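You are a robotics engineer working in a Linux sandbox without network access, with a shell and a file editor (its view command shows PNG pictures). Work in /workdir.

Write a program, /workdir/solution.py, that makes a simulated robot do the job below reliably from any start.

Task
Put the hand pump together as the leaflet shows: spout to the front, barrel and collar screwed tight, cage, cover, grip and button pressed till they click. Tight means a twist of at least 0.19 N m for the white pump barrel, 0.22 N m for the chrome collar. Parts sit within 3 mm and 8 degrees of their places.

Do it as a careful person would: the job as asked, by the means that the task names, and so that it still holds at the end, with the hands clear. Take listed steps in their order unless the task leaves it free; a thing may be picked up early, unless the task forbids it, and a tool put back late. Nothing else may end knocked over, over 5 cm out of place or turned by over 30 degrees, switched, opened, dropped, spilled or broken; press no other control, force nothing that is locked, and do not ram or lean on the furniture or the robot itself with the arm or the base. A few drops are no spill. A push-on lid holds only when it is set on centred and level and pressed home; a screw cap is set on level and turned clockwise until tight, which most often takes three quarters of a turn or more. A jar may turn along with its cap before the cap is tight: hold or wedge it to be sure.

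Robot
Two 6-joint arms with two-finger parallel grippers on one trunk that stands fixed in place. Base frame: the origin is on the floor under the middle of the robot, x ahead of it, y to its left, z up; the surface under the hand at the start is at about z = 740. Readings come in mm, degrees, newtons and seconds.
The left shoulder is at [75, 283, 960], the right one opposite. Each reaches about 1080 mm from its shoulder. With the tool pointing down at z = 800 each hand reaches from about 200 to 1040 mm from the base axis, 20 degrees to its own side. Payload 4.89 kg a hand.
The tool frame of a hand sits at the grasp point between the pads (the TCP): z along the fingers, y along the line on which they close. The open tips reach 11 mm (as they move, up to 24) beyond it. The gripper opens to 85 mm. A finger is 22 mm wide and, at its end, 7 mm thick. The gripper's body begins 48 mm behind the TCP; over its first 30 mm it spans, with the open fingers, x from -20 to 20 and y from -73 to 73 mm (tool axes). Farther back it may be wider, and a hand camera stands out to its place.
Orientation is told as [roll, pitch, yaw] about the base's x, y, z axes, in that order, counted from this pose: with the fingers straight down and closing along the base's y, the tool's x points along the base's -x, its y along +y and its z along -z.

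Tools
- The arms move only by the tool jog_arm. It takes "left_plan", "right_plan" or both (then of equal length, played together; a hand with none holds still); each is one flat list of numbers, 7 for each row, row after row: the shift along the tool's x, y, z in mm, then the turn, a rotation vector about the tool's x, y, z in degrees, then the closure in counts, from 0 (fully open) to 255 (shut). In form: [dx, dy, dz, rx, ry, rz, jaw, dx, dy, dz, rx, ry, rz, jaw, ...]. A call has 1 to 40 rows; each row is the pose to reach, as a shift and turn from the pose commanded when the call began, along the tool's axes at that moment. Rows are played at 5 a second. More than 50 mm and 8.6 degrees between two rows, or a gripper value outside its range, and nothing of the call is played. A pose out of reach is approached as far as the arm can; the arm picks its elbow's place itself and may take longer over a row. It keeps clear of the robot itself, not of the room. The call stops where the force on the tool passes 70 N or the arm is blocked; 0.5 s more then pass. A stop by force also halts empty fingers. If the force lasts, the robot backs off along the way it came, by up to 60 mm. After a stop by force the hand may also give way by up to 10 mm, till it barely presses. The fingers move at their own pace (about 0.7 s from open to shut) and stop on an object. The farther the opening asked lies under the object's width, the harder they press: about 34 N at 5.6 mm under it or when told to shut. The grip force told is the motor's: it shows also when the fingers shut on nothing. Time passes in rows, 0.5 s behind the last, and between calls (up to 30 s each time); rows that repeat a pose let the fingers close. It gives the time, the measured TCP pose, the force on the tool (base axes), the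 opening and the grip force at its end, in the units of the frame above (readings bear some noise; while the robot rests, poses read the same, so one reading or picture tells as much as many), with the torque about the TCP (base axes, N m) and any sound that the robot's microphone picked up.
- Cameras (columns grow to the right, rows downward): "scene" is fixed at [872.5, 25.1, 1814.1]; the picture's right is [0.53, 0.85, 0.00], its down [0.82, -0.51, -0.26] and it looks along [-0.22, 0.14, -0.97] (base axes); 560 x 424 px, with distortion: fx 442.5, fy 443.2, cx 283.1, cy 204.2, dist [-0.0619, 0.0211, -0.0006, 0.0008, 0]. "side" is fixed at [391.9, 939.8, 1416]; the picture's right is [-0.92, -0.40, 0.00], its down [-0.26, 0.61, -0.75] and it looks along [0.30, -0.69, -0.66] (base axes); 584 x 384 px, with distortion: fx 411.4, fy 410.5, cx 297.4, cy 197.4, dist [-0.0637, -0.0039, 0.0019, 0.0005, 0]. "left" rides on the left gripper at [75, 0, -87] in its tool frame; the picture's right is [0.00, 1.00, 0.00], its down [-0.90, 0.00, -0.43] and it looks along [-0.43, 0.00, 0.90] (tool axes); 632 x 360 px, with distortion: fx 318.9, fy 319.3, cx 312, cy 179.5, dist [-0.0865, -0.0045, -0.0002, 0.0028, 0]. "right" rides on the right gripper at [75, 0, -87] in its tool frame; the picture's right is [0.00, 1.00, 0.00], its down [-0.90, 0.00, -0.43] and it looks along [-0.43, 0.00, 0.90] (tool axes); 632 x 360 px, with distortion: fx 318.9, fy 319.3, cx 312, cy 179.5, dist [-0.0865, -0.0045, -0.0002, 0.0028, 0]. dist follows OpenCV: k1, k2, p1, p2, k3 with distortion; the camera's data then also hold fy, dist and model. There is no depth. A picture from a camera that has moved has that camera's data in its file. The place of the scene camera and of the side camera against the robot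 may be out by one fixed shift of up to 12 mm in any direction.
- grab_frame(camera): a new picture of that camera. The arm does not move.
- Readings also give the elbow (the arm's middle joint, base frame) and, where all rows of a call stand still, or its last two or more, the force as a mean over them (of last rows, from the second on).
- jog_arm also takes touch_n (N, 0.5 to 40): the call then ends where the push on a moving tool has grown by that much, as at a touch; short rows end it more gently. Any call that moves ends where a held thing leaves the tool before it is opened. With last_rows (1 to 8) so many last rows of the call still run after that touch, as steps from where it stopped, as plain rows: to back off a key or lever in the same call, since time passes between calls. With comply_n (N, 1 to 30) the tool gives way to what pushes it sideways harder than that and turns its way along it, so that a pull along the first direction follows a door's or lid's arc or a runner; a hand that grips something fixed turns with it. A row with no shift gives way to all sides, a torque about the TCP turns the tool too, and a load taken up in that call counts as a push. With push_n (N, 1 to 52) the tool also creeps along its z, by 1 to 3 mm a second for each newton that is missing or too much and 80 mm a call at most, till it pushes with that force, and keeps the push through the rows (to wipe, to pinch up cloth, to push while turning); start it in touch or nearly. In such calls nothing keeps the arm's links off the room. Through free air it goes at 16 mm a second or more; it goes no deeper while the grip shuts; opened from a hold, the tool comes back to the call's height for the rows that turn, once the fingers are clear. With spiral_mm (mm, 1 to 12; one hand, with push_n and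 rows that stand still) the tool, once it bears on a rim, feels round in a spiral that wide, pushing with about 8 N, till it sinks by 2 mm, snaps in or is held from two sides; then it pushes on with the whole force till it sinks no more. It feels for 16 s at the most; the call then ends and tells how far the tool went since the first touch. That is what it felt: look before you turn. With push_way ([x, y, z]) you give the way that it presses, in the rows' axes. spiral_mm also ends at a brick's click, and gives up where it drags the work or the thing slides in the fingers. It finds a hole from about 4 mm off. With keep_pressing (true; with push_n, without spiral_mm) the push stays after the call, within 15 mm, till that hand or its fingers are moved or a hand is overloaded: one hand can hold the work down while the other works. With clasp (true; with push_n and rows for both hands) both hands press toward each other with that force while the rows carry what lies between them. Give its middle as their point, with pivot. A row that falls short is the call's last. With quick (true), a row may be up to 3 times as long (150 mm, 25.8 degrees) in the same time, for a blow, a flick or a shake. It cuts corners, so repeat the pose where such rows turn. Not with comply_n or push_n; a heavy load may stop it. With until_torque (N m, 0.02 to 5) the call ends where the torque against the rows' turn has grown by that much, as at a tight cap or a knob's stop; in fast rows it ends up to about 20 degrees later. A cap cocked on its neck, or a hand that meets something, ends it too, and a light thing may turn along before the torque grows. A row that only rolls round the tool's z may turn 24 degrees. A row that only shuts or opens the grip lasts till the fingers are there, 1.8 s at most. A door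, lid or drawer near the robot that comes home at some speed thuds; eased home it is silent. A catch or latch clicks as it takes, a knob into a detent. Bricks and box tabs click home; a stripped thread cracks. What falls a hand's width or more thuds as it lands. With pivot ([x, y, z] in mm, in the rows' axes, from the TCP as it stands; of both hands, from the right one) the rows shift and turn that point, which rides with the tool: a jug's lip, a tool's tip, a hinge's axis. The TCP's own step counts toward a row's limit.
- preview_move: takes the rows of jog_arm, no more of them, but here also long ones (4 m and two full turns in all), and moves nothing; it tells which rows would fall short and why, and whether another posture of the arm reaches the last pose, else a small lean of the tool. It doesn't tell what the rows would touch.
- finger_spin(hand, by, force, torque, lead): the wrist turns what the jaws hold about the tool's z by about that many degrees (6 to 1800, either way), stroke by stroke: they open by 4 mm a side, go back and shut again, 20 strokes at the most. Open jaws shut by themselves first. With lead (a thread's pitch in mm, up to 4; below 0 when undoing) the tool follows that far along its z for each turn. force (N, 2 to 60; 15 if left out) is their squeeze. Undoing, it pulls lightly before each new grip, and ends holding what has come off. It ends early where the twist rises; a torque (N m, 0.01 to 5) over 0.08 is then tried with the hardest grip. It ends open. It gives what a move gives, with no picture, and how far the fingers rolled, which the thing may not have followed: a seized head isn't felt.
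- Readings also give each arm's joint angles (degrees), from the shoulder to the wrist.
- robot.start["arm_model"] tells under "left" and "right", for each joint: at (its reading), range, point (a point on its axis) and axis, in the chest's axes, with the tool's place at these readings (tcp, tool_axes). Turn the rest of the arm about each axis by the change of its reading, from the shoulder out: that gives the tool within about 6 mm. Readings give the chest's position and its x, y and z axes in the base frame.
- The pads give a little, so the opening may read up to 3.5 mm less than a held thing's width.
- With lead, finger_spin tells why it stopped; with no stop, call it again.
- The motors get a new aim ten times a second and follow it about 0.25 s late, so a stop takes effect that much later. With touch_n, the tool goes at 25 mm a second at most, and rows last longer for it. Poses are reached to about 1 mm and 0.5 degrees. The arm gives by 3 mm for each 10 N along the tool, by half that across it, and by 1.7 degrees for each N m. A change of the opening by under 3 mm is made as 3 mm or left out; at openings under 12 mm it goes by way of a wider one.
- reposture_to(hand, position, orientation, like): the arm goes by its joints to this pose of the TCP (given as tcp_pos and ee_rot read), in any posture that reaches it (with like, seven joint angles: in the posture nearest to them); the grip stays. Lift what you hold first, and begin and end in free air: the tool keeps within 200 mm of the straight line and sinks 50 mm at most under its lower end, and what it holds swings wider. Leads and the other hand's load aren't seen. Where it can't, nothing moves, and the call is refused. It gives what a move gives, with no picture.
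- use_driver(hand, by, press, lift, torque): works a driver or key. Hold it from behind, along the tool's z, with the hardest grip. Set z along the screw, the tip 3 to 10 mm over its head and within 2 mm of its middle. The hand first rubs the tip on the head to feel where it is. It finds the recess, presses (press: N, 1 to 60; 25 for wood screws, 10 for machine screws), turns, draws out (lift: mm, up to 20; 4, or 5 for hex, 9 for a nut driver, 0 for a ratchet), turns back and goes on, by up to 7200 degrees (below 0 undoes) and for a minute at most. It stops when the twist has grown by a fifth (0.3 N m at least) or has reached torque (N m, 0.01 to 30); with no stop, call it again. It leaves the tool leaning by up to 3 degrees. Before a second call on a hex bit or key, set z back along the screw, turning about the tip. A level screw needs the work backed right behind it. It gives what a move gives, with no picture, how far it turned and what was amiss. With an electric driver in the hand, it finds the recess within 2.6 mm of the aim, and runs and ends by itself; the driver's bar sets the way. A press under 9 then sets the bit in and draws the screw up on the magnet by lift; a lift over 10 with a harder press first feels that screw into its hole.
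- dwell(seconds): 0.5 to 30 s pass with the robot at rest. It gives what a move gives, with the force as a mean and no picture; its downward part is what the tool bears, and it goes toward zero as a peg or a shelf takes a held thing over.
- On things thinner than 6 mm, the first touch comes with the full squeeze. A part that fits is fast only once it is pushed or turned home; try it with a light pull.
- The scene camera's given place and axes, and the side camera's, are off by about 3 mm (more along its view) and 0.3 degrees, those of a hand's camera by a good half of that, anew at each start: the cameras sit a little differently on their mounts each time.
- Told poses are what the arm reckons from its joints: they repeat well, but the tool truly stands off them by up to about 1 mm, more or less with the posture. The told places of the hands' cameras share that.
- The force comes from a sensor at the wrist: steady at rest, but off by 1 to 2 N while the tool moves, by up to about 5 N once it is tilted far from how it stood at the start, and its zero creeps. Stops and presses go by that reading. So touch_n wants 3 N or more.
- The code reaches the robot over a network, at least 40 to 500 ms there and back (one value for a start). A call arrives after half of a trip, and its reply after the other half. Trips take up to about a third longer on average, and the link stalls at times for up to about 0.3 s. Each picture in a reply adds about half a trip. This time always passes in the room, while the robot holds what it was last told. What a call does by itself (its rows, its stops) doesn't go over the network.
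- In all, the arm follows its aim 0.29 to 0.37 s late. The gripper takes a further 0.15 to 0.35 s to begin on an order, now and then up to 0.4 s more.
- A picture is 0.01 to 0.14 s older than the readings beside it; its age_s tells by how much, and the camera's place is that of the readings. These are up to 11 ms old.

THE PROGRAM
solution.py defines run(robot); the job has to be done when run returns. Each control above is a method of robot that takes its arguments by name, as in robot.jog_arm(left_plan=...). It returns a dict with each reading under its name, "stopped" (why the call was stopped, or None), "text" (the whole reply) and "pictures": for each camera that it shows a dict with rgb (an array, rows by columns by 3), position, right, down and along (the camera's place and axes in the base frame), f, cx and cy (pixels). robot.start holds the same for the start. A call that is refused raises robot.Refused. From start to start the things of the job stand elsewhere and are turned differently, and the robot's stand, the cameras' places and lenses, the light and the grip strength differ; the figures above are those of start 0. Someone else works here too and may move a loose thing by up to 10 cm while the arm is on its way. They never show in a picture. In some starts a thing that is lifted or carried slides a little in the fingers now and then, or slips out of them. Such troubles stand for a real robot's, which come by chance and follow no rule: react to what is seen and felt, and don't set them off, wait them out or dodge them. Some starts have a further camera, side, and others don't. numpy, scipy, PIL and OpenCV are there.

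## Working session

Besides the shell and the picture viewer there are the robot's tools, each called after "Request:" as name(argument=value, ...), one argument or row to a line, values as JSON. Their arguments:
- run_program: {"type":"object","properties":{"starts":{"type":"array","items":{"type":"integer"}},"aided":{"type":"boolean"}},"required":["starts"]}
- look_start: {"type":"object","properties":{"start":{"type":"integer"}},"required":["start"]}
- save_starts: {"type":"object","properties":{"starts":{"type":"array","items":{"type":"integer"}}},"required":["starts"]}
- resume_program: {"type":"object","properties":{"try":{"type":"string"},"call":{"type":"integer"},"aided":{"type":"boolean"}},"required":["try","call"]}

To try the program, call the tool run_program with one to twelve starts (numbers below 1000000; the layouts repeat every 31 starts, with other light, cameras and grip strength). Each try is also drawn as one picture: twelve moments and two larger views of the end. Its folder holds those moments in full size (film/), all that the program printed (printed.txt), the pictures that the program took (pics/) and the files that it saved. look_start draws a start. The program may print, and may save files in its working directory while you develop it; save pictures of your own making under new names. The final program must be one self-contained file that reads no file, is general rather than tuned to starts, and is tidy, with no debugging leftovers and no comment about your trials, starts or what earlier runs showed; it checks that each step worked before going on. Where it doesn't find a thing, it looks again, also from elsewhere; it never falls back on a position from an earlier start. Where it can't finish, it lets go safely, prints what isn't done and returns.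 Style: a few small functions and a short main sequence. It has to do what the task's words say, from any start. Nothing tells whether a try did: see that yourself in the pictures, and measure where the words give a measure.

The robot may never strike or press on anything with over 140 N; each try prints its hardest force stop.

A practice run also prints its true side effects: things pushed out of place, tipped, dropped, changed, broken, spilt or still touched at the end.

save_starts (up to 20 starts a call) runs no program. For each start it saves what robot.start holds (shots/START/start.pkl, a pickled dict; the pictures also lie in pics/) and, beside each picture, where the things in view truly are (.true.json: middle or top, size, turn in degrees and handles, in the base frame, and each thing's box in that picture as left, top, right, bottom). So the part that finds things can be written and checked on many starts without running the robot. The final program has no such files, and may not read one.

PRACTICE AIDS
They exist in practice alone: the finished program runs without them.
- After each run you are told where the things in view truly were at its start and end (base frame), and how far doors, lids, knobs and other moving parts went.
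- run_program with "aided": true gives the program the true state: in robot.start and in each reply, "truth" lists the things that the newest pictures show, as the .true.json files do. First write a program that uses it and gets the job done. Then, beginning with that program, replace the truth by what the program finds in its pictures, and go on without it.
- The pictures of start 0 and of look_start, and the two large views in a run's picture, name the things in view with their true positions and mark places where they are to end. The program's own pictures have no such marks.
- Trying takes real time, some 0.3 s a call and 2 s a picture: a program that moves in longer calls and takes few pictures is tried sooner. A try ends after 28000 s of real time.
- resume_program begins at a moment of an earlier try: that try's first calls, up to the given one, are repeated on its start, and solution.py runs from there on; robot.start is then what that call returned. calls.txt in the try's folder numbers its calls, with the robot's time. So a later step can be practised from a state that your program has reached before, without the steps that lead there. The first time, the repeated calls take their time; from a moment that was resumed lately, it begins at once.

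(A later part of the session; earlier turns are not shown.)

```bash
cd /workdir && cat src/a_shapes.py src/b_models.py
```

```text
"""Puts the hand pump together: the left hand fits the parts, the right hand fetches far ones."""
import dataclasses
import functools
import itertools

import cv2
import numpy as np
from scipy.spatial import ConvexHull
from scipy.spatial.transform import Rotation

TABLE = 740.0
UP = np.array([0.0, 0.0, 1.0])
DOWN = np.diag([-1.0, 1.0, -1.0])


class Trouble(Exception):
    """A step did not work."""


# ---------------------------------------------------------------- geometry

def norm(v):
    return np.linalg.norm(v, axis=-1)


def unit(v):
    return v / np.maximum(norm(v), 1e-9)[..., None]


def turn(degrees):
    """Rotation matrices of rotation vectors."""
    degrees = np.array(degrees, float)
    return Rotation.from_rotvec(degrees.reshape(-1, 3), degrees=True).as_matrix().reshape(degrees.shape + (3,))


def about(axis, degrees):
    return turn(np.multiply.outer(degrees, np.eye(3)["xyz".index(axis)]))


def angle(a, b):
    return np.degrees(np.arctan2(norm(np.cross(a, b)), np.sum(a * b, -1)))


def pose(position, rotation=np.eye(3)):
    """4 x 4 poses; positions and rotations may be stacks."""
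    position, rotation = np.asarray(position, float), np.asarray(rotation, float)
    T = np.zeros(np.broadcast_shapes(position.shape[:-1], rotation.shape[:-2]) + (4, 4))
    T[..., :3, :3], T[..., :3, 3], T[..., 3, 3] = rotation, position, 1
    return T


def shifted(T, by):
    return pose(T[..., :3, 3] + by, T[..., :3, :3])


def backed(T, by):
    """A tool pose drawn back along the fingers."""
    return shifted(T, -by * T[..., :3, 2])


def tilt(T):
    return angle(T[..., :3, 2], UP)


def departure(T, origin):
    """The shift and turn that lead from the origin to a pose, along the outer axes."""
    return np.r_[T[:3, 3] - origin[:3, 3], Rotation.from_matrix(T[:3, :3] @ origin[:3, :3].T).as_rotvec(degrees=True)]


def carry(T, points):
    """Points given in the frame T, told in the outer frame."""
    return np.asarray(points, float) @ np.swapaxes(T[..., :3, :3], -1, -2) + (T[..., None, :3, 3] if T.ndim > 2 else T[:3, 3])


def into(T, points):
    return (points - T[:3, 3]) @ T[:3, :3]


def grid(*axes):
    return np.array(list(itertools.product(*axes)), float)


class Tube:
    """A hollow or solid cylinder along z."""

    def __init__(self, inner, outer, low, high, x=0.0):
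        self.inner, self.outer, self.low, self.high = inner, outer, low, high
        self.origin = np.array([x, 0.0, 0.0])
        self.corners = np.vstack([self.circle(outer, z, 12)[0] for z in (low, high)])

    def circle(self, radius, z, count):
        a = np.arange(count) * 2 * np.pi / count
        out = np.array([np.cos(a), np.sin(a), 0 * a]).T
        return self.origin + z * UP + radius * out, out[:, [1, 0, 2]] * [-1, 1, 1]

    def rims(self):
        return [(self.origin[0], r, z) for r in (self.inner, self.outer) if r for z in (self.low, self.high)]

    def distance(self, P):
        r = np.hypot(P[..., 0] - self.origin[0], P[..., 1])
        side = np.maximum(r - self.outer, self.inner - r) if self.inner else r - self.outer
        end = np.maximum(P[..., 2] - self.high, self.low - P[..., 2])
        return np.hypot(np.maximum(side, 0), np.maximum(end, 0)) + np.minimum(np.maximum(side, end), 0)

    def blocks(self, P, eye, slack):
        """Whether the body, less some slack, lies between the points and the eye."""
        D, P = eye - P, P - self.origin
        ends = np.sort(np.subtract.outer([self.low + slack, self.high - slack], P[:, 2]) / (D[:, 2] + 1e-9), 0)
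        first, last = np.maximum(ends[0], 0), np.minimum(ends[1], 1)
        nearest = np.clip(-np.sum(P[:, :2] * D[:, :2], 1) / (np.sum(D[:, :2] ** 2, 1) + 1e-9), first, last)
        r = [norm(P[:, :2] + t[:, None] * D[:, :2]) for t in (nearest, first, last)]
        return (first < last) & (r[0] < self.outer - slack) & (np.maximum(r[1], r[2]) > self.inner + slack * bool(self.inner))

    def outline(self, eye, step, joints):
        lines = [self.circle(r, z, int(2 * np.pi * r / step) + 4) for x, r, z in self.rims() if (x, r, z) not in joints]
        x, y = (eye - self.origin)[:2]
        if np.hypot(x, y) > self.outer:
            z = np.arange(self.low + step / 2, self.high, step)
            for a in np.arctan2(y, x) + np.array([-1, 1]) * np.arccos(self.outer / np.hypot(x, y)):
                lines.append((self.origin + np.c_[0 * z + self.outer * np.cos(a), 0 * z + self.outer * np.sin(a), z], np.outer(0 * z + 1, UP)))
        return lines


class Sphere:
    def __init__(self, radius):
        self.radius, self.middle = radius, UP * radius
        self.corners = self.middle + radius * unit(grid((-1, 0, 1), (-1, 0, 1), (-1, 0, 1)))

    def rims(self):
        return []

    def distance(self, P):
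        return norm(P - self.middle) - self.radius

    def blocks(self, P, eye, slack):
        D = eye - P
        t = np.clip(np.sum((self.middle - P) * D, 1) / np.sum(D * D, 1), 0, 1)
        return self.distance(P + t[:, None] * D) < -slack

    def outline(self, eye, step, joints):
        sight, sine = unit(eye - self.middle), self.radius / norm(eye - self.middle)
        u = unit(np.cross(sight, [0.3, 0.5, 0.8]))
        a = np.arange(0, 2 * np.pi, step / self.radius)
        out = np.outer(np.cos(a), u) + np.outer(np.sin(a), np.cross(sight, u))
        return [(self.middle + self.radius * (sine * sight + np.sqrt(1 - sine ** 2) * out), np.cross(sight, out))]


class Hull:
    """The convex body round some corners."""

    def __init__(self, corners):
        self.corners = np.asarray(corners, float)
        hull = ConvexHull(self.corners)
        self.planes = np.unique(hull.equations.round(6), axis=0)
        self.edges = [self.corners[np.delete(hull.simplices[i], k)] for (i, k), j in np.ndenumerate(hull.neighbors)
                      if i < j and hull.equations[i, :3] @ hull.equations[j, :3] < 0.99]

    def rims(self):
        return []

    def distance(self, P):
        return np.max(P @ self.planes[:, :3].T + self.planes[:, 3], -1)

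    def blocks(self, P, eye, slack):
        rate = (eye - P) @ self.planes[:, :3].T + 1e-9
        t = -(P @ self.planes[:, :3].T + self.planes[:, 3] + slack) / rate
        return np.where(rate < 0, t, 0).max(1).clip(0) < np.where(rate > 0, t, 1).min(1).clip(None, 1)

    def outline(self, eye, step, joints):
        lines = []
        for a, b in self.edges:
            t = np.arange(step / 2, norm(b - a), step)
            lines.append((a + np.outer(t, unit(b - a)), np.outer(0 * t + 1, unit(b - a))))
        return lines


def box(xs, ys, zs):
    return Hull(grid(xs, ys, zs))


class Shape:
    """A rigid thing made of simple bodies."""

    def __init__(self, *bodies):
        self.bodies = bodies
        self.corners = np.vstack([b.corners for b in bodies])
        self.middle = (self.corners.min(0) + self.corners.max(0)) / 2
        self.radius = norm(self.corners - self.middle).max()
        self.height = self.corners[:, 2].max()
        rims = [rim for b in bodies for rim in b.rims()]
        self.joints = {rim for rim in rims if rims.count(rim) > 1}

    def distance(self, P):
        return np.min([b.distance(P) for b in self.bodies], 0)

    def skin(self):
        """Points spread at random over the surface, and the normals there."""
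        P = np.random.default_rng(0).uniform(self.corners.min(0) - 1, self.corners.max(0) + 1, (30000, 3))
        P = P[abs(self.distance(P) - 0.4) < 0.3][:900]
        normals = unit(np.stack([self.distance(P + 0.01 * axis) - self.distance(P) for axis in np.eye(3)], 1))
        return P - self.distance(P)[:, None] * normals, normals

    def blocks(self, P, eye, slack=0.1):
        return np.any([b.blocks(P, eye, slack) for b in self.bodies], 0)

    def outline(self, eye, step):
        """Points and directions of the edges that show from the eye."""
        P, T = map(np.vstack, zip(*[line for b in self.bodies for line in b.outline(eye, step, self.joints)]))
        shows = ~self.blocks(P, eye)
        return P[shows], T[shows]


# ---------------------------------------------------------------- the things of the job

BOARD_COLOUR, WOOD, GREY, BLUE, GREEN, YELLOW, ORANGE, RED, UNSEEN = range(9)
HUES = np.array([(0, 0), (0.5, -0.33), (0.24, 0.02), (-0.1, 0.5), (-0.3, -0.4), (0.33, -0.75), (0.8, -0.55), (1.0, -0.05)])


ANY, BLACK, MATT, WHITE, CHROME = (-3, 3), (-3, -0.55), (-0.5, 0.25), (0.0, 3), (-0.5, 3)
SPOUT_SEAT = 55.0


@dataclasses.dataclass(eq=False)
class Part:
    """A pump part. Its frame has the origin at its foot and z up, as it sits in the pump."""

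    name: str
    colour: int
    shade: tuple  # how light it is beside the board (natural logarithm, least and most)
    shape: Shape
    width: float  # the opening of the fingers that hold it
    hold: tuple  # lowest and highest z of the stretch that they may take
    tips: float  # z of their tips while it is fitted
    seat: float  # height of its foot over the table when it is home
    proud: float  # how much higher it may stand when it is let go
    straddle: float = 0  # the opening of the fingers that push it home
    twist: float = 0  # N m, if it is screwed on
    clicks: bool = False

    def __post_init__(self):
        self.coloured = Shape(self.shape.bodies[0]) if self.colour == ORANGE else self.shape
        self.thin = self.shape.height < 6


BALL = Part("ball", BLUE, ANY, Shape(Sphere(8)), 16, (7, 9), 4.3, 61, 2.5)
CAGE = Part("cage", YELLOW, ANY, Shape(Tube(9.5, 13, 0, 19), Tube(0, 13, 19, 22)), 26, (1, 22), 6, 60, 3, clicks=True)
BARREL = Part("barrel", GREY, WHITE, Shape(Tube(14.5, 20, 0, 40), Tube(14.5, 27, 40, 45), Tube(14.5, 20, 45, 90)),
              39.5, (47, 90), 62, 50, 8, straddle=26, twist=0.42)
GASKET = Part("gasket", GREY, BLACK, Shape(Tube(20.7, 28, 0, 4)), 9.5, (0, 4), 0.4, 95, 48, straddle=44)
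SPOUT = Part("spout", GREY, CHROME, Shape(Tube(21.5, 28, 0, 28), Tube(5, 7.5, 28, 36, SPOUT_SEAT),
                                          Hull([(x, i * y, z) for x, y in ((23.5, 15), (97, 8.5)) for i in (-1, 1) for z in (0, 28)])),
             56, (0, 28), 10, 99, 3, straddle=44)
PLUNGER = Part("plunger", ORANGE, ANY, Shape(Tube(0, 13.3, 0, 10), Tube(0, 6, 10, 98)), 12, (30, 98), 72, 82, 3)
BUSH = Part("bush", GREY, MATT, Shape(Tube(6.6, 14.5, 0, 6.5), Tube(6.6, 18.5, 6.5, 16)), 36.7, (6.5, 16), 8.8, 133, 9, straddle=16)
SEAL = Part("seal", RED, ANY, Shape(Tube(6.5, 12.5, 0, 5)), 25, (0, 5), 0.4, 149, 33, straddle=15)
COLLAR = Part("collar", GREY, CHROME, Shape(Tube(20.5, 24, 0, 28), Tube(6.8, 24, 28, 34)), 48, (0, 34), 14, 127, 8.5, straddle=20, twist=0.36)
VALVE = Part("valve", GREEN, ANY, Shape(Tube(0, 4.3, 0, 7), Tube(0, 6.5, 7, 18)), 13, (7, 18), 9.5, 127, 7)
COVER = Part("cover", GREY, CHROME, Shape(Tube(8, 12, 0, 20), Tube(0, 12, 20, 23)), 24, (0, 23), 9, 127, 4, clicks=True)
GRIP = Part("grip", GREY, BLACK, Shape(Tube(6.3, 23.3, 0, 12), Tube(0, 23.3, 12, 15), Tube(16.5, 23.3, 15, 20)),
            46.5, (0, 20), 5, 168, 5, clicks=True)
BUTTON = Part("button", GREY, MATT, Shape(Tube(0, 16, 0, 14)), 32, (0, 14), 7, 183, 3, clicks=True)
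PARTS = (BALL, CAGE, BARREL, GASKET, SPOUT, PLUNGER, BUSH, SEAL, COLLAR, VALVE, COVER, GRIP, BUTTON)

BLOCK = Shape(box((-42, 42), (-60, 60), (0, 20)))
NECK = Shape(Tube(0, 20, 40, 50), Tube(0, 14, 50, 60), Tube(6.2, 9, 60, 64))
NUT = Shape(Hull([(23.1 * np.cos(a), 23.1 * np.sin(a), z) for a in np.arange(6) * np.pi / 3 for z in (20, 40)]),
            box((-6, 6), (-41, -20), (26, 38)))
BASE = Shape(*BLOCK.bodies, *NUT.bodies, *NECK.bodies)

BOARD = Shape(box((-150, 150), (-125, 125), (0, 8)))
NESTS = [(Shape(Tube(inner, outer, 8, top)), np.array([x, y, 0])) for x, y, inner, outer, top in
         ((-105, -80, 4.5, 8, 16), (-105, 80, 4.5, 8, 16), (-35, 80, 14, 17.5, 16), (100, -80, 13.5, 17.5, 20))]
NESTS += [(Shape(box(xs, (y - 2.5, y + 2.5), (8, 16))), np.zeros(3)) for xs, ys in
          (((-50, -20), (-9, 9)), ((20, 50), (-13, 2.5)), ((70, 130), (45, 85))) for y in ys]
LEAFLET = Shape(Hull([(x, y, z) for x, z in ((0, 0), (0, 4), (187, 265), (193, 261), (193, 0)) for y in (-210, 210)]))


def tip_reach(width):
    """How far the finger tips stand beyond the TCP."""
    return np.sqrt(57.5 ** 2 - (width / 2 - 5.5) ** 2) - 33.2


def fingers(width):
    """The fingers and their links in the tool frame."""
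    pad = [(11, 0, 0), (11, 7.5, 0), (11, 0, 38), (11, 7.5, 38)]
    back = [(8, 7, 6), (8, 10.5, 14), (8, 7, 38), (8, 13, 38)]
    link = [(19.5, 1, 39), (19.5, 12, 39), (14, 29, 46), (14, 31, 55), (19.5, 31, 90), (19.5, 7 - width / 2, 90)]
    return Shape(*[Hull([(i * x, side * (width / 2 + y), tip_reach(width) - behind) for x, y, behind in piece for i in (-1, 1)])
                   for piece in (pad, back, link) for side in (-1, 1)])
```

```bash
cd /workdir && cat src/c_vision.py src/d_find.py
```

```text
# ---------------------------------------------------------------- pictures

CAMERA = pose([75, 0, -87], np.array([[0, 1, 0], [-0.9027, 0, -0.4303], [-0.4303, 0, 0.9027]]).T)


def sample(image, uv, how=cv2.INTER_LINEAR, outside=0):
    flat = np.ascontiguousarray(uv, np.float32).reshape(-1, 2)
    rows = np.resize(flat, (len(flat) // 1024 + 1, 1024, 2))
    out = cv2.remap(image, rows, None, how, borderMode=cv2.BORDER_CONSTANT, borderValue=outside)
    return out.reshape((-1,) + image.shape[2:])[:len(flat)].reshape(uv.shape[:-1] + image.shape[2:])


class Camera:
    """A hand camera: its place on the tool, and the hue in which it shows the board."""

    def __init__(self):
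        self.mount, self.tint = CAMERA, np.zeros(2)

    def balance(self, views):
        hues = np.vstack([view.hue[::4, ::4][view.free[::4, ::4]] for view in views])
        self.tint = np.median(hues[hues[:, 0] - hues[:, 1] > 0.55], 0) - HUES[WOOD]
        for spread in (0.15, 0.08):
            near = hues[norm(hues - self.tint) < spread]
            self.tint = np.median(near, 0) if len(near) > 500 else self.tint
        for view in views:
            view.label()


class View:
    """A picture of a hand camera, with the pose of the tool and the fingers' opening."""

    def __init__(self, picture, camera, tool, width):
        self.camera, self.tool, self.fingers = camera, tool, fingers(width)
        self.focal, self.centre = np.array([picture["f"], picture["fy"]]), np.array([picture["cx"], picture["cy"]])
        self.lens = picture["dist"]
        rgb = picture["rgb"].astype(np.float32)
        self.tones = np.sqrt(cv2.GaussianBlur(rgb, (0, 0), 0.7) / 255 + 0.01)
        logs = cv2.GaussianBlur(np.log(rgb + 2), (0, 0), 0.7)
        self.hue, self.light = logs[..., ::2] - logs[..., 1:2], logs[..., 1].copy()
        self.glare = logs.min(-1) > np.log(225)
        self.free = ~self.cover(self.fingers, tool, 2)
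        self.label()

    @property
    def frame(self):
        return self.tool @ self.camera.mount

    def label(self):
        red, blue = np.moveaxis(self.hue - self.camera.tint.astype(np.float32), -1, 0)
        labels = np.argmin([(red - r) ** 2 + 0.36 * (blue - b) ** 2 for r, b in HUES.tolist()], 0)
        self.seen = np.select([~self.free, self.glare], [UNSEEN, GREY], labels).astype(np.uint8)

    def contrast(self):
        """How much of an edge runs through each pixel, from 0 to 1."""
        rise = sum(np.sum(np.gradient(self.tones, axis=axis) ** 2, -1) for axis in (0, 1))
        return cv2.GaussianBlur(rise / (rise + 0.02 ** 2) * self.free, (0, 0), 1)

    def bend(self, x, y):
        k1, k2, p1, p2 = map(float, self.lens[:4])
        r2 = np.minimum(x * x + y * y, 2.5)
        s = 1 + (k1 + k2 * r2) * r2 + 2 * p1 * y + 2 * p2 * x
        return np.stack([x * s + p2 * r2, y * s + p1 * r2], -1)

    def project(self, points):
        frame = self.frame
        x, y, z = frame[:3, :3].T @ np.reshape(points, (-1, 3)).T - (frame[:3, 3] @ frame[:3, :3])[:, None]
        z = np.maximum(z, 1)
        return (self.bend(x / z, y / z) * self.focal + self.centre).reshape(np.shape(points)[:-1] + (2,))

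    def meet(self, uv, height):
        """Where the sight lines through some pixels meet a level plane."""
        xy = bent = (np.asarray(uv, float) - self.centre) / self.focal
        for _ in range(8):
            xy = xy + bent - self.bend(*xy.T)
        way, eye = np.c_[xy, np.ones(len(xy))] @ self.frame[:3, :3].T, self.frame[:3, 3]
        return eye + way * (height - eye[2]) / np.minimum(way[:, 2:], -1e-3)

    def cover(self, shape, T, grow):
        """The pixels that a shape takes up."""
        mask = np.zeros(self.light.shape, np.uint8)
        for body in shape.bodies:
            ends, t = carry(T, body.corners), np.linspace(0, 1, 6)[:, None, None, None]
            points = (ends[:, None] * t + ends[None] * (1 - t)).reshape(-1, 3)
            points = points[into(self.frame, points)[:, 2] > 15]
            if len(points):
                cv2.fillConvexPoly(mask, cv2.convexHull(self.project(points).round().clip(-2e3, 2e3).astype(np.int32)), 1)
        return cv2.dilate(mask, np.ones((2 * grow + 1, 2 * grow + 1))) > 0

    def colours(self, points):
        return sample(self.seen, self.project(points), cv2.INTER_NEAREST, UNSEEN)

    def scale(self, point):
        """Millimetres to a pixel at a point."""
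        return norm(point - self.frame[:3, 3]) / self.focal[0]

    def edges(self, shape, T, reach, hiding):
        """Looks across the shape's outline for edges: points, normals, offsets (pixels) and strengths."""
        eye, middle = self.frame[:3, 3], carry(T, shape.middle)
        P, along = shape.outline(into(T, eye), max(2.2 * self.scale(middle), shape.radius / 25))
        P, along = carry(T, P), along @ T[:3, :3].T
        uv = self.project(P)
        shows = np.all((uv > reach + 2) & (uv < np.array(self.light.shape[::-1]) - reach - 3), 1)
        for other, where in hiding:
            shows &= ~other.blocks(into(where, P), into(where, eye))
        if not self.clear(uv[shows]):
            shows &= ~self.fingers.blocks(into(self.tool, P), into(self.tool, eye), -0.5)
        P, uv = P[shows], uv[shows]
        normal = unit(self.project(P + 0.1 * along[shows]) - uv)[:, ::-1] * [1, -1]
        steps = np.arange(-reach - 1, reach + 1.01, 0.5)
        tones = sample(self.tones, uv[:, None] + steps[:, None] * normal[:, None])
        rise = norm(tones[:, 2:] - tones[:, :-2])
        peaks = rise[:, 1:-1] * (rise[:, 1:-1] >= np.maximum(rise[:, 2:], rise[:, :-2]))
        k = np.argmax(np.sqrt(peaks) * np.exp(-0.7 * (steps[2:-2] / reach) ** 2), 1)
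        before, at, after = (rise[np.arange(len(k)), k + i] for i in range(3))
        offset = steps[k + 2] + (0.25 * (after - before) / np.maximum(2 * at - before - after, 1e-6)).clip(-0.5, 0.5)
        strength = peaks[np.arange(len(k)), k] ** 2
        return P, normal, offset, strength / (strength + 0.02 ** 2)

    def clear(self, uv):
        return not len(uv) or self.free[uv[:, 1].astype(int), uv[:, 0].astype(int)].all()

    def sensitivity(self, P, normal):
        """Pixels along the normal for each millimetre that the points shift."""
        uv = self.project(P)
        return np.stack([np.sum((self.project(P + 0.1 * axis) - uv) * normal, 1) for axis in np.eye(3)], 1) * 10


def nudge(T, step, pivot):
    """A pose after a small shift (mm) and turn (degrees) about a pivot."""
    R = turn(step[3:])
    return pose(pivot + step[:3] - R @ pivot, R) @ T


def levers(arms, J):
    return np.c_[J, np.radians(np.cross(arms, J))]


def edge_equations(view, shape, T, reach, hiding=()):
    """Weighted rows that tie a shift and turn of the shape to the edges in a view."""
    P, normal, offset, strength = view.edges(shape, T, reach, hiding)
    J = view.sensitivity(P, normal)
    weight = 0.5 * np.sqrt(strength / (1 + (2.5 * offset / reach) ** 2))
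    return P, J * weight[:, None], offset * weight


def fit(shape, T, views, spread, reaches=(5, 4, 3, 2, 2), axes=np.eye(3), hiding=()):
    """Moves a shape onto the pictures' edges; spread is how far it may shift and turn along the axes."""
    prior = np.kron(np.eye(2), axes.T) / np.array(spread, float)[:, None]
    moved = np.zeros(6)
    for reach in reaches:
        pivot, rows, wanted = carry(T, shape.middle), [prior], [-prior @ moved]
        for view in views:
            P, J, offset = edge_equations(view, shape, T, reach, hiding)
            rows.append(levers(P - pivot, J))
            wanted.append(offset)
        step = np.linalg.lstsq(np.vstack(rows), np.concatenate(wanted), rcond=None)[0]
        T, moved = nudge(T, step, pivot), moved + step
    return T


def calibrate(shapes, poses, views, reaches):
    """Fits the cameras' mounts together with the poses of things that stand on the table."""
    cameras = list(dict.fromkeys(view.camera for view in views))
    prior = np.diag(1 / np.array([2, 2, 2, 0.2, 0.2, 0.2] * len(cameras) + [20, 20, 0.1, 0.02, 0.02, 10] * len(shapes)))
    for reach in reaches:
        moved = [departure(camera.mount, CAMERA) for camera in cameras] + [np.eye(6)[2] * (T[2, 3] - TABLE) for T in poses]
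        rows, wanted = [prior], [-prior @ np.concatenate(moved)]
        for view, (k, shape) in itertools.product(views, enumerate(shapes)):
            P, J, offset = edge_equations(view, shape, poses[k], reach)
            row, on_tool = np.zeros((len(P), len(moved), 6)), J @ view.tool[:3, :3]
            row[:, len(cameras) + k] = levers(P - poses[k][:3, 3], J)
            row[:, cameras.index(view.camera)] = -levers(into(view.tool, P) - view.camera.mount[:3, 3], on_tool)
            rows.append(row.reshape(-1, len(prior)))
            wanted.append(offset)
        steps = np.linalg.lstsq(np.vstack(rows), np.concatenate(wanted), rcond=None)[0].reshape(-1, 6)
        for camera, step in zip(cameras, steps):
            camera.mount = nudge(camera.mount, step, camera.mount[:3, 3])
        poses = [nudge(T, step, T[:3, 3]) for T, step in zip(poses, steps[len(cameras):])]
    return poses


def edge_support(shape, T, views, hiding=()):
    """The share of the outline that lies on edges of the pictures."""
    found = [view.edges(shape, T, 2, hiding)[2:] for view in views]
    hits = np.concatenate([strength * np.exp(-(offset / 1.2) ** 2) for offset, strength in found] + [np.zeros(10)])
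    return hits.mean()


# ---------------------------------------------------------------- finding things

CELL = 2.0
AREA = np.stack(np.meshgrid(np.arange(480, 1200, CELL), np.arange(-420, 820, CELL), indexing="ij"), -1)


def share(views, points, colour):
    """The share of the views that show a colour at each point, and how many show the point."""
    labels = np.array([view.colours(points) for view in views])
    seen = np.sum(labels != UNSEEN, 0)
    return np.sum(labels == colour, 0) / np.maximum(seen, 1), seen


def level(xy, z):
    return np.concatenate([xy, np.broadcast_to(z, xy.shape[:-1])[..., None]], -1)


def patches(mask, least):
    """The cells of each connected patch of a map, largest first."""
    count, index = cv2.connectedComponents(mask.astype(np.uint8))
    sizes = np.bincount(index.ravel())
    return [index == i for i in np.argsort(-sizes) if i and sizes[i] * CELL ** 2 >= least]


def opened(mask, cells):
    return cv2.morphologyEx(mask.astype(np.uint8), cv2.MORPH_OPEN, np.ones((cells, cells))) > 0


def depth(mask):
    """How far each cell lies inside a region of the map."""
    return CELL * cv2.distanceTransform(mask.astype(np.uint8), cv2.DIST_L2, 5)


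def grown(mask, by):
    return depth(~mask) <= by


def peaks(scores, area, count):
    """The highest scores of a map that lie well apart, and their places."""
    for _ in range(count):
        _, score, _, (j, i) = cv2.minMaxLoc(scores)
        cv2.circle(scores, (j, i), 12, -1e4, -1)
        yield score, area[i, j]


def rectangle(cells):
    """The pose (on the table) and half sizes of the rectangle round some cells of the map."""
    middle, size, yaw = cv2.minAreaRect(AREA[cells].astype(np.float32))
    quarters = round(yaw / 90)
    return pose([*middle, TABLE], about("z", yaw - 90 * quarters)), np.roll(size, quarters) / 2


def find_boards(views):
    """The pose of the draining board, and the rectangles of the other boards."""
    teal = share(views, level(AREA, TABLE + 8), BOARD_COLOUR)[0] > 0.6
    boards = sorted(map(rectangle, patches(opened(teal, 4), 6000)), key=lambda r: abs(r[0][1, 3]) - 2 * r[1].min())
    if not boards or boards[0][1].min() < 100:
        raise Trouble("the draining board is not in sight")
    return fit(BOARD, boards[0][0], views, (20, 20, 0.01, 0.01, 0.01, 5), (6, 4, 3, 2)), boards[1:]


def find_table(views):
    """The rectangle of the wooden table top."""
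    points, votes, seen = level(AREA, TABLE), 0, 0
    for view in views:
        uv = view.project(points)
        labels = sample(view.seen, uv, cv2.INTER_NEAREST, UNSEEN)
        wooden = (labels == WOOD) & (sample(view.hue, uv)[..., 0] - view.camera.tint[0] > 0.41)
        votes, seen = votes + (wooden | (labels == BOARD_COLOUR)), seen + (labels != UNSEEN)
    top = cv2.morphologyEx(opened(votes > 0.6 * seen, 3).astype(np.uint8), cv2.MORPH_CLOSE, np.ones((3, 3)))
    return rectangle(patches(opened(top, 9), 1e4)[0])


def best_match(poses, inside, outside, views, colour):
    """How well each pose has the colour on its inside points and not on its outside points."""
    on, seen = share(views, carry(poses, np.vstack([inside, outside])), colour)
    on, seen, n = on ** 2, seen > 0, len(inside)
    return on[:, :n].sum(1) / (seen[:, :n].sum(1) + 0.05 * n) - on[:, n:].sum(1) / (seen[:, n:].sum(1) + 1)


def find_leaflet(views):
    face = [(0.7 * z, y, z) for y in np.linspace(-205, 205, 9) for z in (8, 25, 60, 110)]
    front = [(x, y, 0) for y in np.linspace(-205, 205, 12) for x in (-4, -12)]
    sides = [(x, y, 0) for x in (4, 20) for y in (215, 225)] + [(x, -y, 0) for x in (10, 40, 80) for y in (215, 225, 250)]
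    T = pose([870, 420, TABLE])
    for span, yaws in (((160, 260), range(-6, 7, 3)), ((12, 40), range(-4, 5, 2)), ((4, 8), (-1, 0, 1))):
        options = grid(np.linspace(-1, 1, 33) * span[0], np.linspace(-1, 1, 17) * span[1], yaws)
        poses = T @ pose(options * [1, 1, 0], about("z", options[:, 2]))
        T = poses[np.argmax(best_match(poses, face, front + sides, views, GREY))]
    return T


class Slices:
    """Level cuts through the room, coloured by what the views agree on; rests maps a height to the cells searched there."""

    def __init__(self, views, rests):
        x, y, long, wide = cv2.boundingRect(grown(np.any(list(rests.values()), 0), 50).astype(np.uint8))
        window = np.s_[y:y + wide, x:x + long]
        self.area, self.rests = AREA[window], {lift: cells[window] for lift, cells in rests.items() if cells.any()}
        self.labels = functools.cache(lambda z: np.array([view.colours(level(self.area, TABLE + z)) for view in views]))
        self.share = functools.cache(self.share)

    def share(self, colour, z):
        labels = self.labels(z)
        return ((np.sum(labels == colour, 0) + 0.03) / (np.sum(labels != UNSEEN, 0) + 0.1)).astype(np.float32) ** 2

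    def matches(self, shape, rotations, colour, count):
        """The poses at which the footprint of a shape fits the colour best, at the height where it is widest."""
        span = CELL * np.arange(-(shape.radius // CELL) - 4, shape.radius // CELL + 5)
        middle = foot_drop(shape, rotations[0]) + rotations[0, 2] @ shape.middle
        heights = np.arange(2 * middle - 1, 0, -3)
        cuts = shape.distance((grid(heights, span, span)[:, [1, 2, 0]] - middle * UP) @ rotations[0] + shape.middle)
        cuts = cuts.reshape(len(heights), len(span), -1).astype(np.float32)
        footprint, centre, options = cuts.min(0), (len(span) // 2,) * 2, []
        z = heights[np.argmax(np.sum(cuts[:, abs(footprint) < 1] < 1.5, 1))]
        for R in rotations:
            yaw = departure(pose(UP, R), pose(UP, rotations[0]))[5]
            turned = cv2.warpAffine(footprint, cv2.getRotationMatrix2D(centre, yaw, 1), footprint.shape, borderValue=9)
            inside, beside = turned < 0, abs(turned - 4) < 2
            kernel = (inside / inside.sum() - beside / beside.sum()).astype(np.float32)
            for lift, cells in self.rests.items():
                scores = cv2.filter2D(self.share(colour, 4 * round((z + lift) / 4)), -1, kernel) * cells
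                options += [(score, level(xy, TABLE + lift + middle), R) for score, xy in peaks(scores, self.area, count)]
        kept = []
        for score, place, R in sorted(options, key=lambda option: -option[0]):
            if score > 0.12 and all(norm(place - other) > 20 or np.trace(R.T @ held) < 1 for other, held in kept):
                kept.append((place, R))
        return [pose(place - R @ shape.middle, R) for place, R in kept[:count]]


def find_base(views, allowed):
    """The pose of the pump's base: where the views have edges on its block's outline and on the rims of its neck."""
    contrasts, cells = [view.contrast() for view in views], grid(*[CELL * np.arange(-40, 41)] * 2)
    scores = 0
    for z, shape in ((20, BLOCK), (50, NECK), (60, NECK), (64, NECK)):
        uvs = [view.project(level(AREA, TABLE + z)) for view in views]
        seen = sum(sample(view.seen, uv, cv2.INTER_NEAREST, UNSEEN) != UNSEEN for view, uv in zip(views, uvs))
        edges = sum(sample(contrast, uv) for contrast, uv in zip(contrasts, uvs)) / (seen + 0.3)
        away = abs(shape.distance(level(cells, z - 3))).reshape(81, 81)
        on, off = away < 1.2, abs(away - 5) < 1.2
        scores = scores + cv2.filter2D(edges.astype(np.float32), -1, (on / on.sum() - 0.7 * off / off.sum())) * allowed
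    found = []
    for _, xy in peaks(scores, AREA, 5):
        near = nearest(views, level(xy, TABLE))
        for yaw in (-5, 0, 5):
            T = fit(BASE, pose(level(xy, TABLE), about("z", yaw)), near, (10, 10, 0.01, 0.01, 0.01, 10), (6, 4, 3, 2))
            found.append((edge_support(BLOCK, T, near) + edge_support(NECK, T, near), T))
    score, T = max(found, key=lambda candidate: candidate[0])
    if score < 0.6:
        raise Trouble("the pump's base is not in sight")
    return T


def nearest(views, point, count=4):
    """The views that show the place round a point best."""
    around = point + grid((-20, 0, 20), (-20, 0, 20), (0, 20))
    worth = [np.mean(view.colours(around) != UNSEEN) ** 2 / view.scale(point) ** 2 for view in views]
    return [views[i] for i in np.argsort(worth)[::-1][:count] if worth[i] > 0] or views[:1]


def attitudes(part):
    """The ways in which a part can rest on a level top, as stacks of rotations that differ in yaw only."""
    yaws = about("z", np.arange(0, 360, 10.0 if part.shape.radius > 40 else 22.5))
    if part is SPOUT:
        return [yaws, yaws @ about("x", 180.0)]
    if part in (BALL, GASKET, SEAL):
        return [yaws[:1]]
    lying = yaws @ about("y", {BARREL: 99.0, PLUNGER: 94.7}.get(part, 90.0))
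    return [yaws[:1], lying] + [yaws[:1] @ about("x", 180.0)] * (part not in (BUTTON, PLUNGER))


def foot_drop(shape, R):
    """How far the lowest point of a turned shape lies under its origin."""
    return -np.min(shape.corners @ R[2])


def surroundings(shape, T, view):
    """Points that show just beside a shape, and farther round it."""
    eye = into(T, view.frame[:3, 3])
    span = np.linspace(-1, 1, 45) * (1.2 * shape.radius + 14)
    across = np.stack(np.meshgrid(span, span), -1).reshape(-1, 2) @ view.frame[:3, :2].T @ T[:3, :3]
    P = shape.middle + unit(shape.middle - eye) * shape.radius + across
    rim, near = shape.blocks(P, eye, -1.5), shape.blocks(P, eye, -5)
    return carry(T, P[near & ~rim]), carry(T, P[~near])


def likeness(part, T, views):
    """How much a part at a pose looks like what the views show there: above 0 if it does."""
    points, normals = part.coloured.skin
    points = points[normals @ T[2, :3] > 0.5]
    on, beside, shades = [], [], []
    for view in views:
        top = carry(T, points[~part.shape.blocks(points, into(T, view.frame[:3, 3]))])
        near, far = surroundings(part.coloured, T, view)
        for tally, labels in ((on, view.colours(top)), (beside, view.colours(near))):
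            tally.append(labels[labels != UNSEEN] == part.colour)
        top, far = top[view.colours(top) == part.colour], far[view.colours(far) <= WOOD]
        if len(top) > 3 and len(far) > 3:
            ground = sample(view.light, view.project(far)) + 0.27 * (view.colours(far) == WOOD)
            shades.append(np.median(sample(view.light, view.project(top))) - np.median(ground))
    on, beside = (np.concatenate(tally + [np.zeros(5)]).mean() for tally in (on, beside))
    shade = np.median(shades) if shades else np.mean(part.shade)
    LOG[:] = edge_support(part.shape, T, views), on, beside, shade
    return LOG[0] + on - beside - max(part.shade[0] - shade, shade - part.shade[1], 0) - 0.8


LOG = [0, 0, 0, 0]


def candidates(parts, views, rests, count):
    """Poses at which the views may show the parts, with the weight of the evidence, best first."""
    slices, found = Slices(views, rests), []
    for part in parts:
        for rotations in attitudes(part):
            for T in slices.matches(part.coloured, rotations, part.colour, count):
                near = nearest(views, carry(T, part.shape.middle))
                T = fit(part.shape, T, near, (4, 4, 2, 10, 10, 10), (7, 5, 3, 2, 2))
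                length = len(part.shape.outline(into(T, near[0].frame[:3, 3]), 1.0)[0])
                found.append((likeness(part, T, near) * length ** 0.25 + 0.1 * (tilt(T) < 45), part, T))
    return sorted(found, key=lambda candidate: -candidate[0])


def overlap(part, T, other, U):
    return other.shape.distance(into(U, carry(T, part.shape.skin[0]))).min() < -2


def assign(found):
    """Gives each part its best pose that no better candidate has taken."""
    chosen = {}
    for score, part, T in found:
        if score > 0.6 and part not in chosen and not any(overlap(part, T, *other) for other in chosen.items()):
            chosen[part] = T
    return chosen


def settle(part, T, views):
    """Refines the pose of a part, and sets it flat where it is nearly so."""
    T = fit(part.shape, T, views, (3, 3, 3, 10, 10, 10), (4, 3, 2, 2))
    if np.radians(tilt(T)) * part.shape.radius > 2.5 + 0.02 * part.shape.radius:
        return T
    T = nudge(T, np.r_[0, 0, 0, np.degrees(np.cross(T[:3, 2], UP)), 0], carry(T, part.shape.middle))
    T = fit(part.shape, T, views, (2, 2, 2, 0.001, 0.001, 3), (3, 2))
    gap = (T[2, 3] - TABLE + 4) % 8 - 4
    return shifted(T, -gap * UP) if abs(gap) < 2 and T[2, 3] < TABLE + 19 else T
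```

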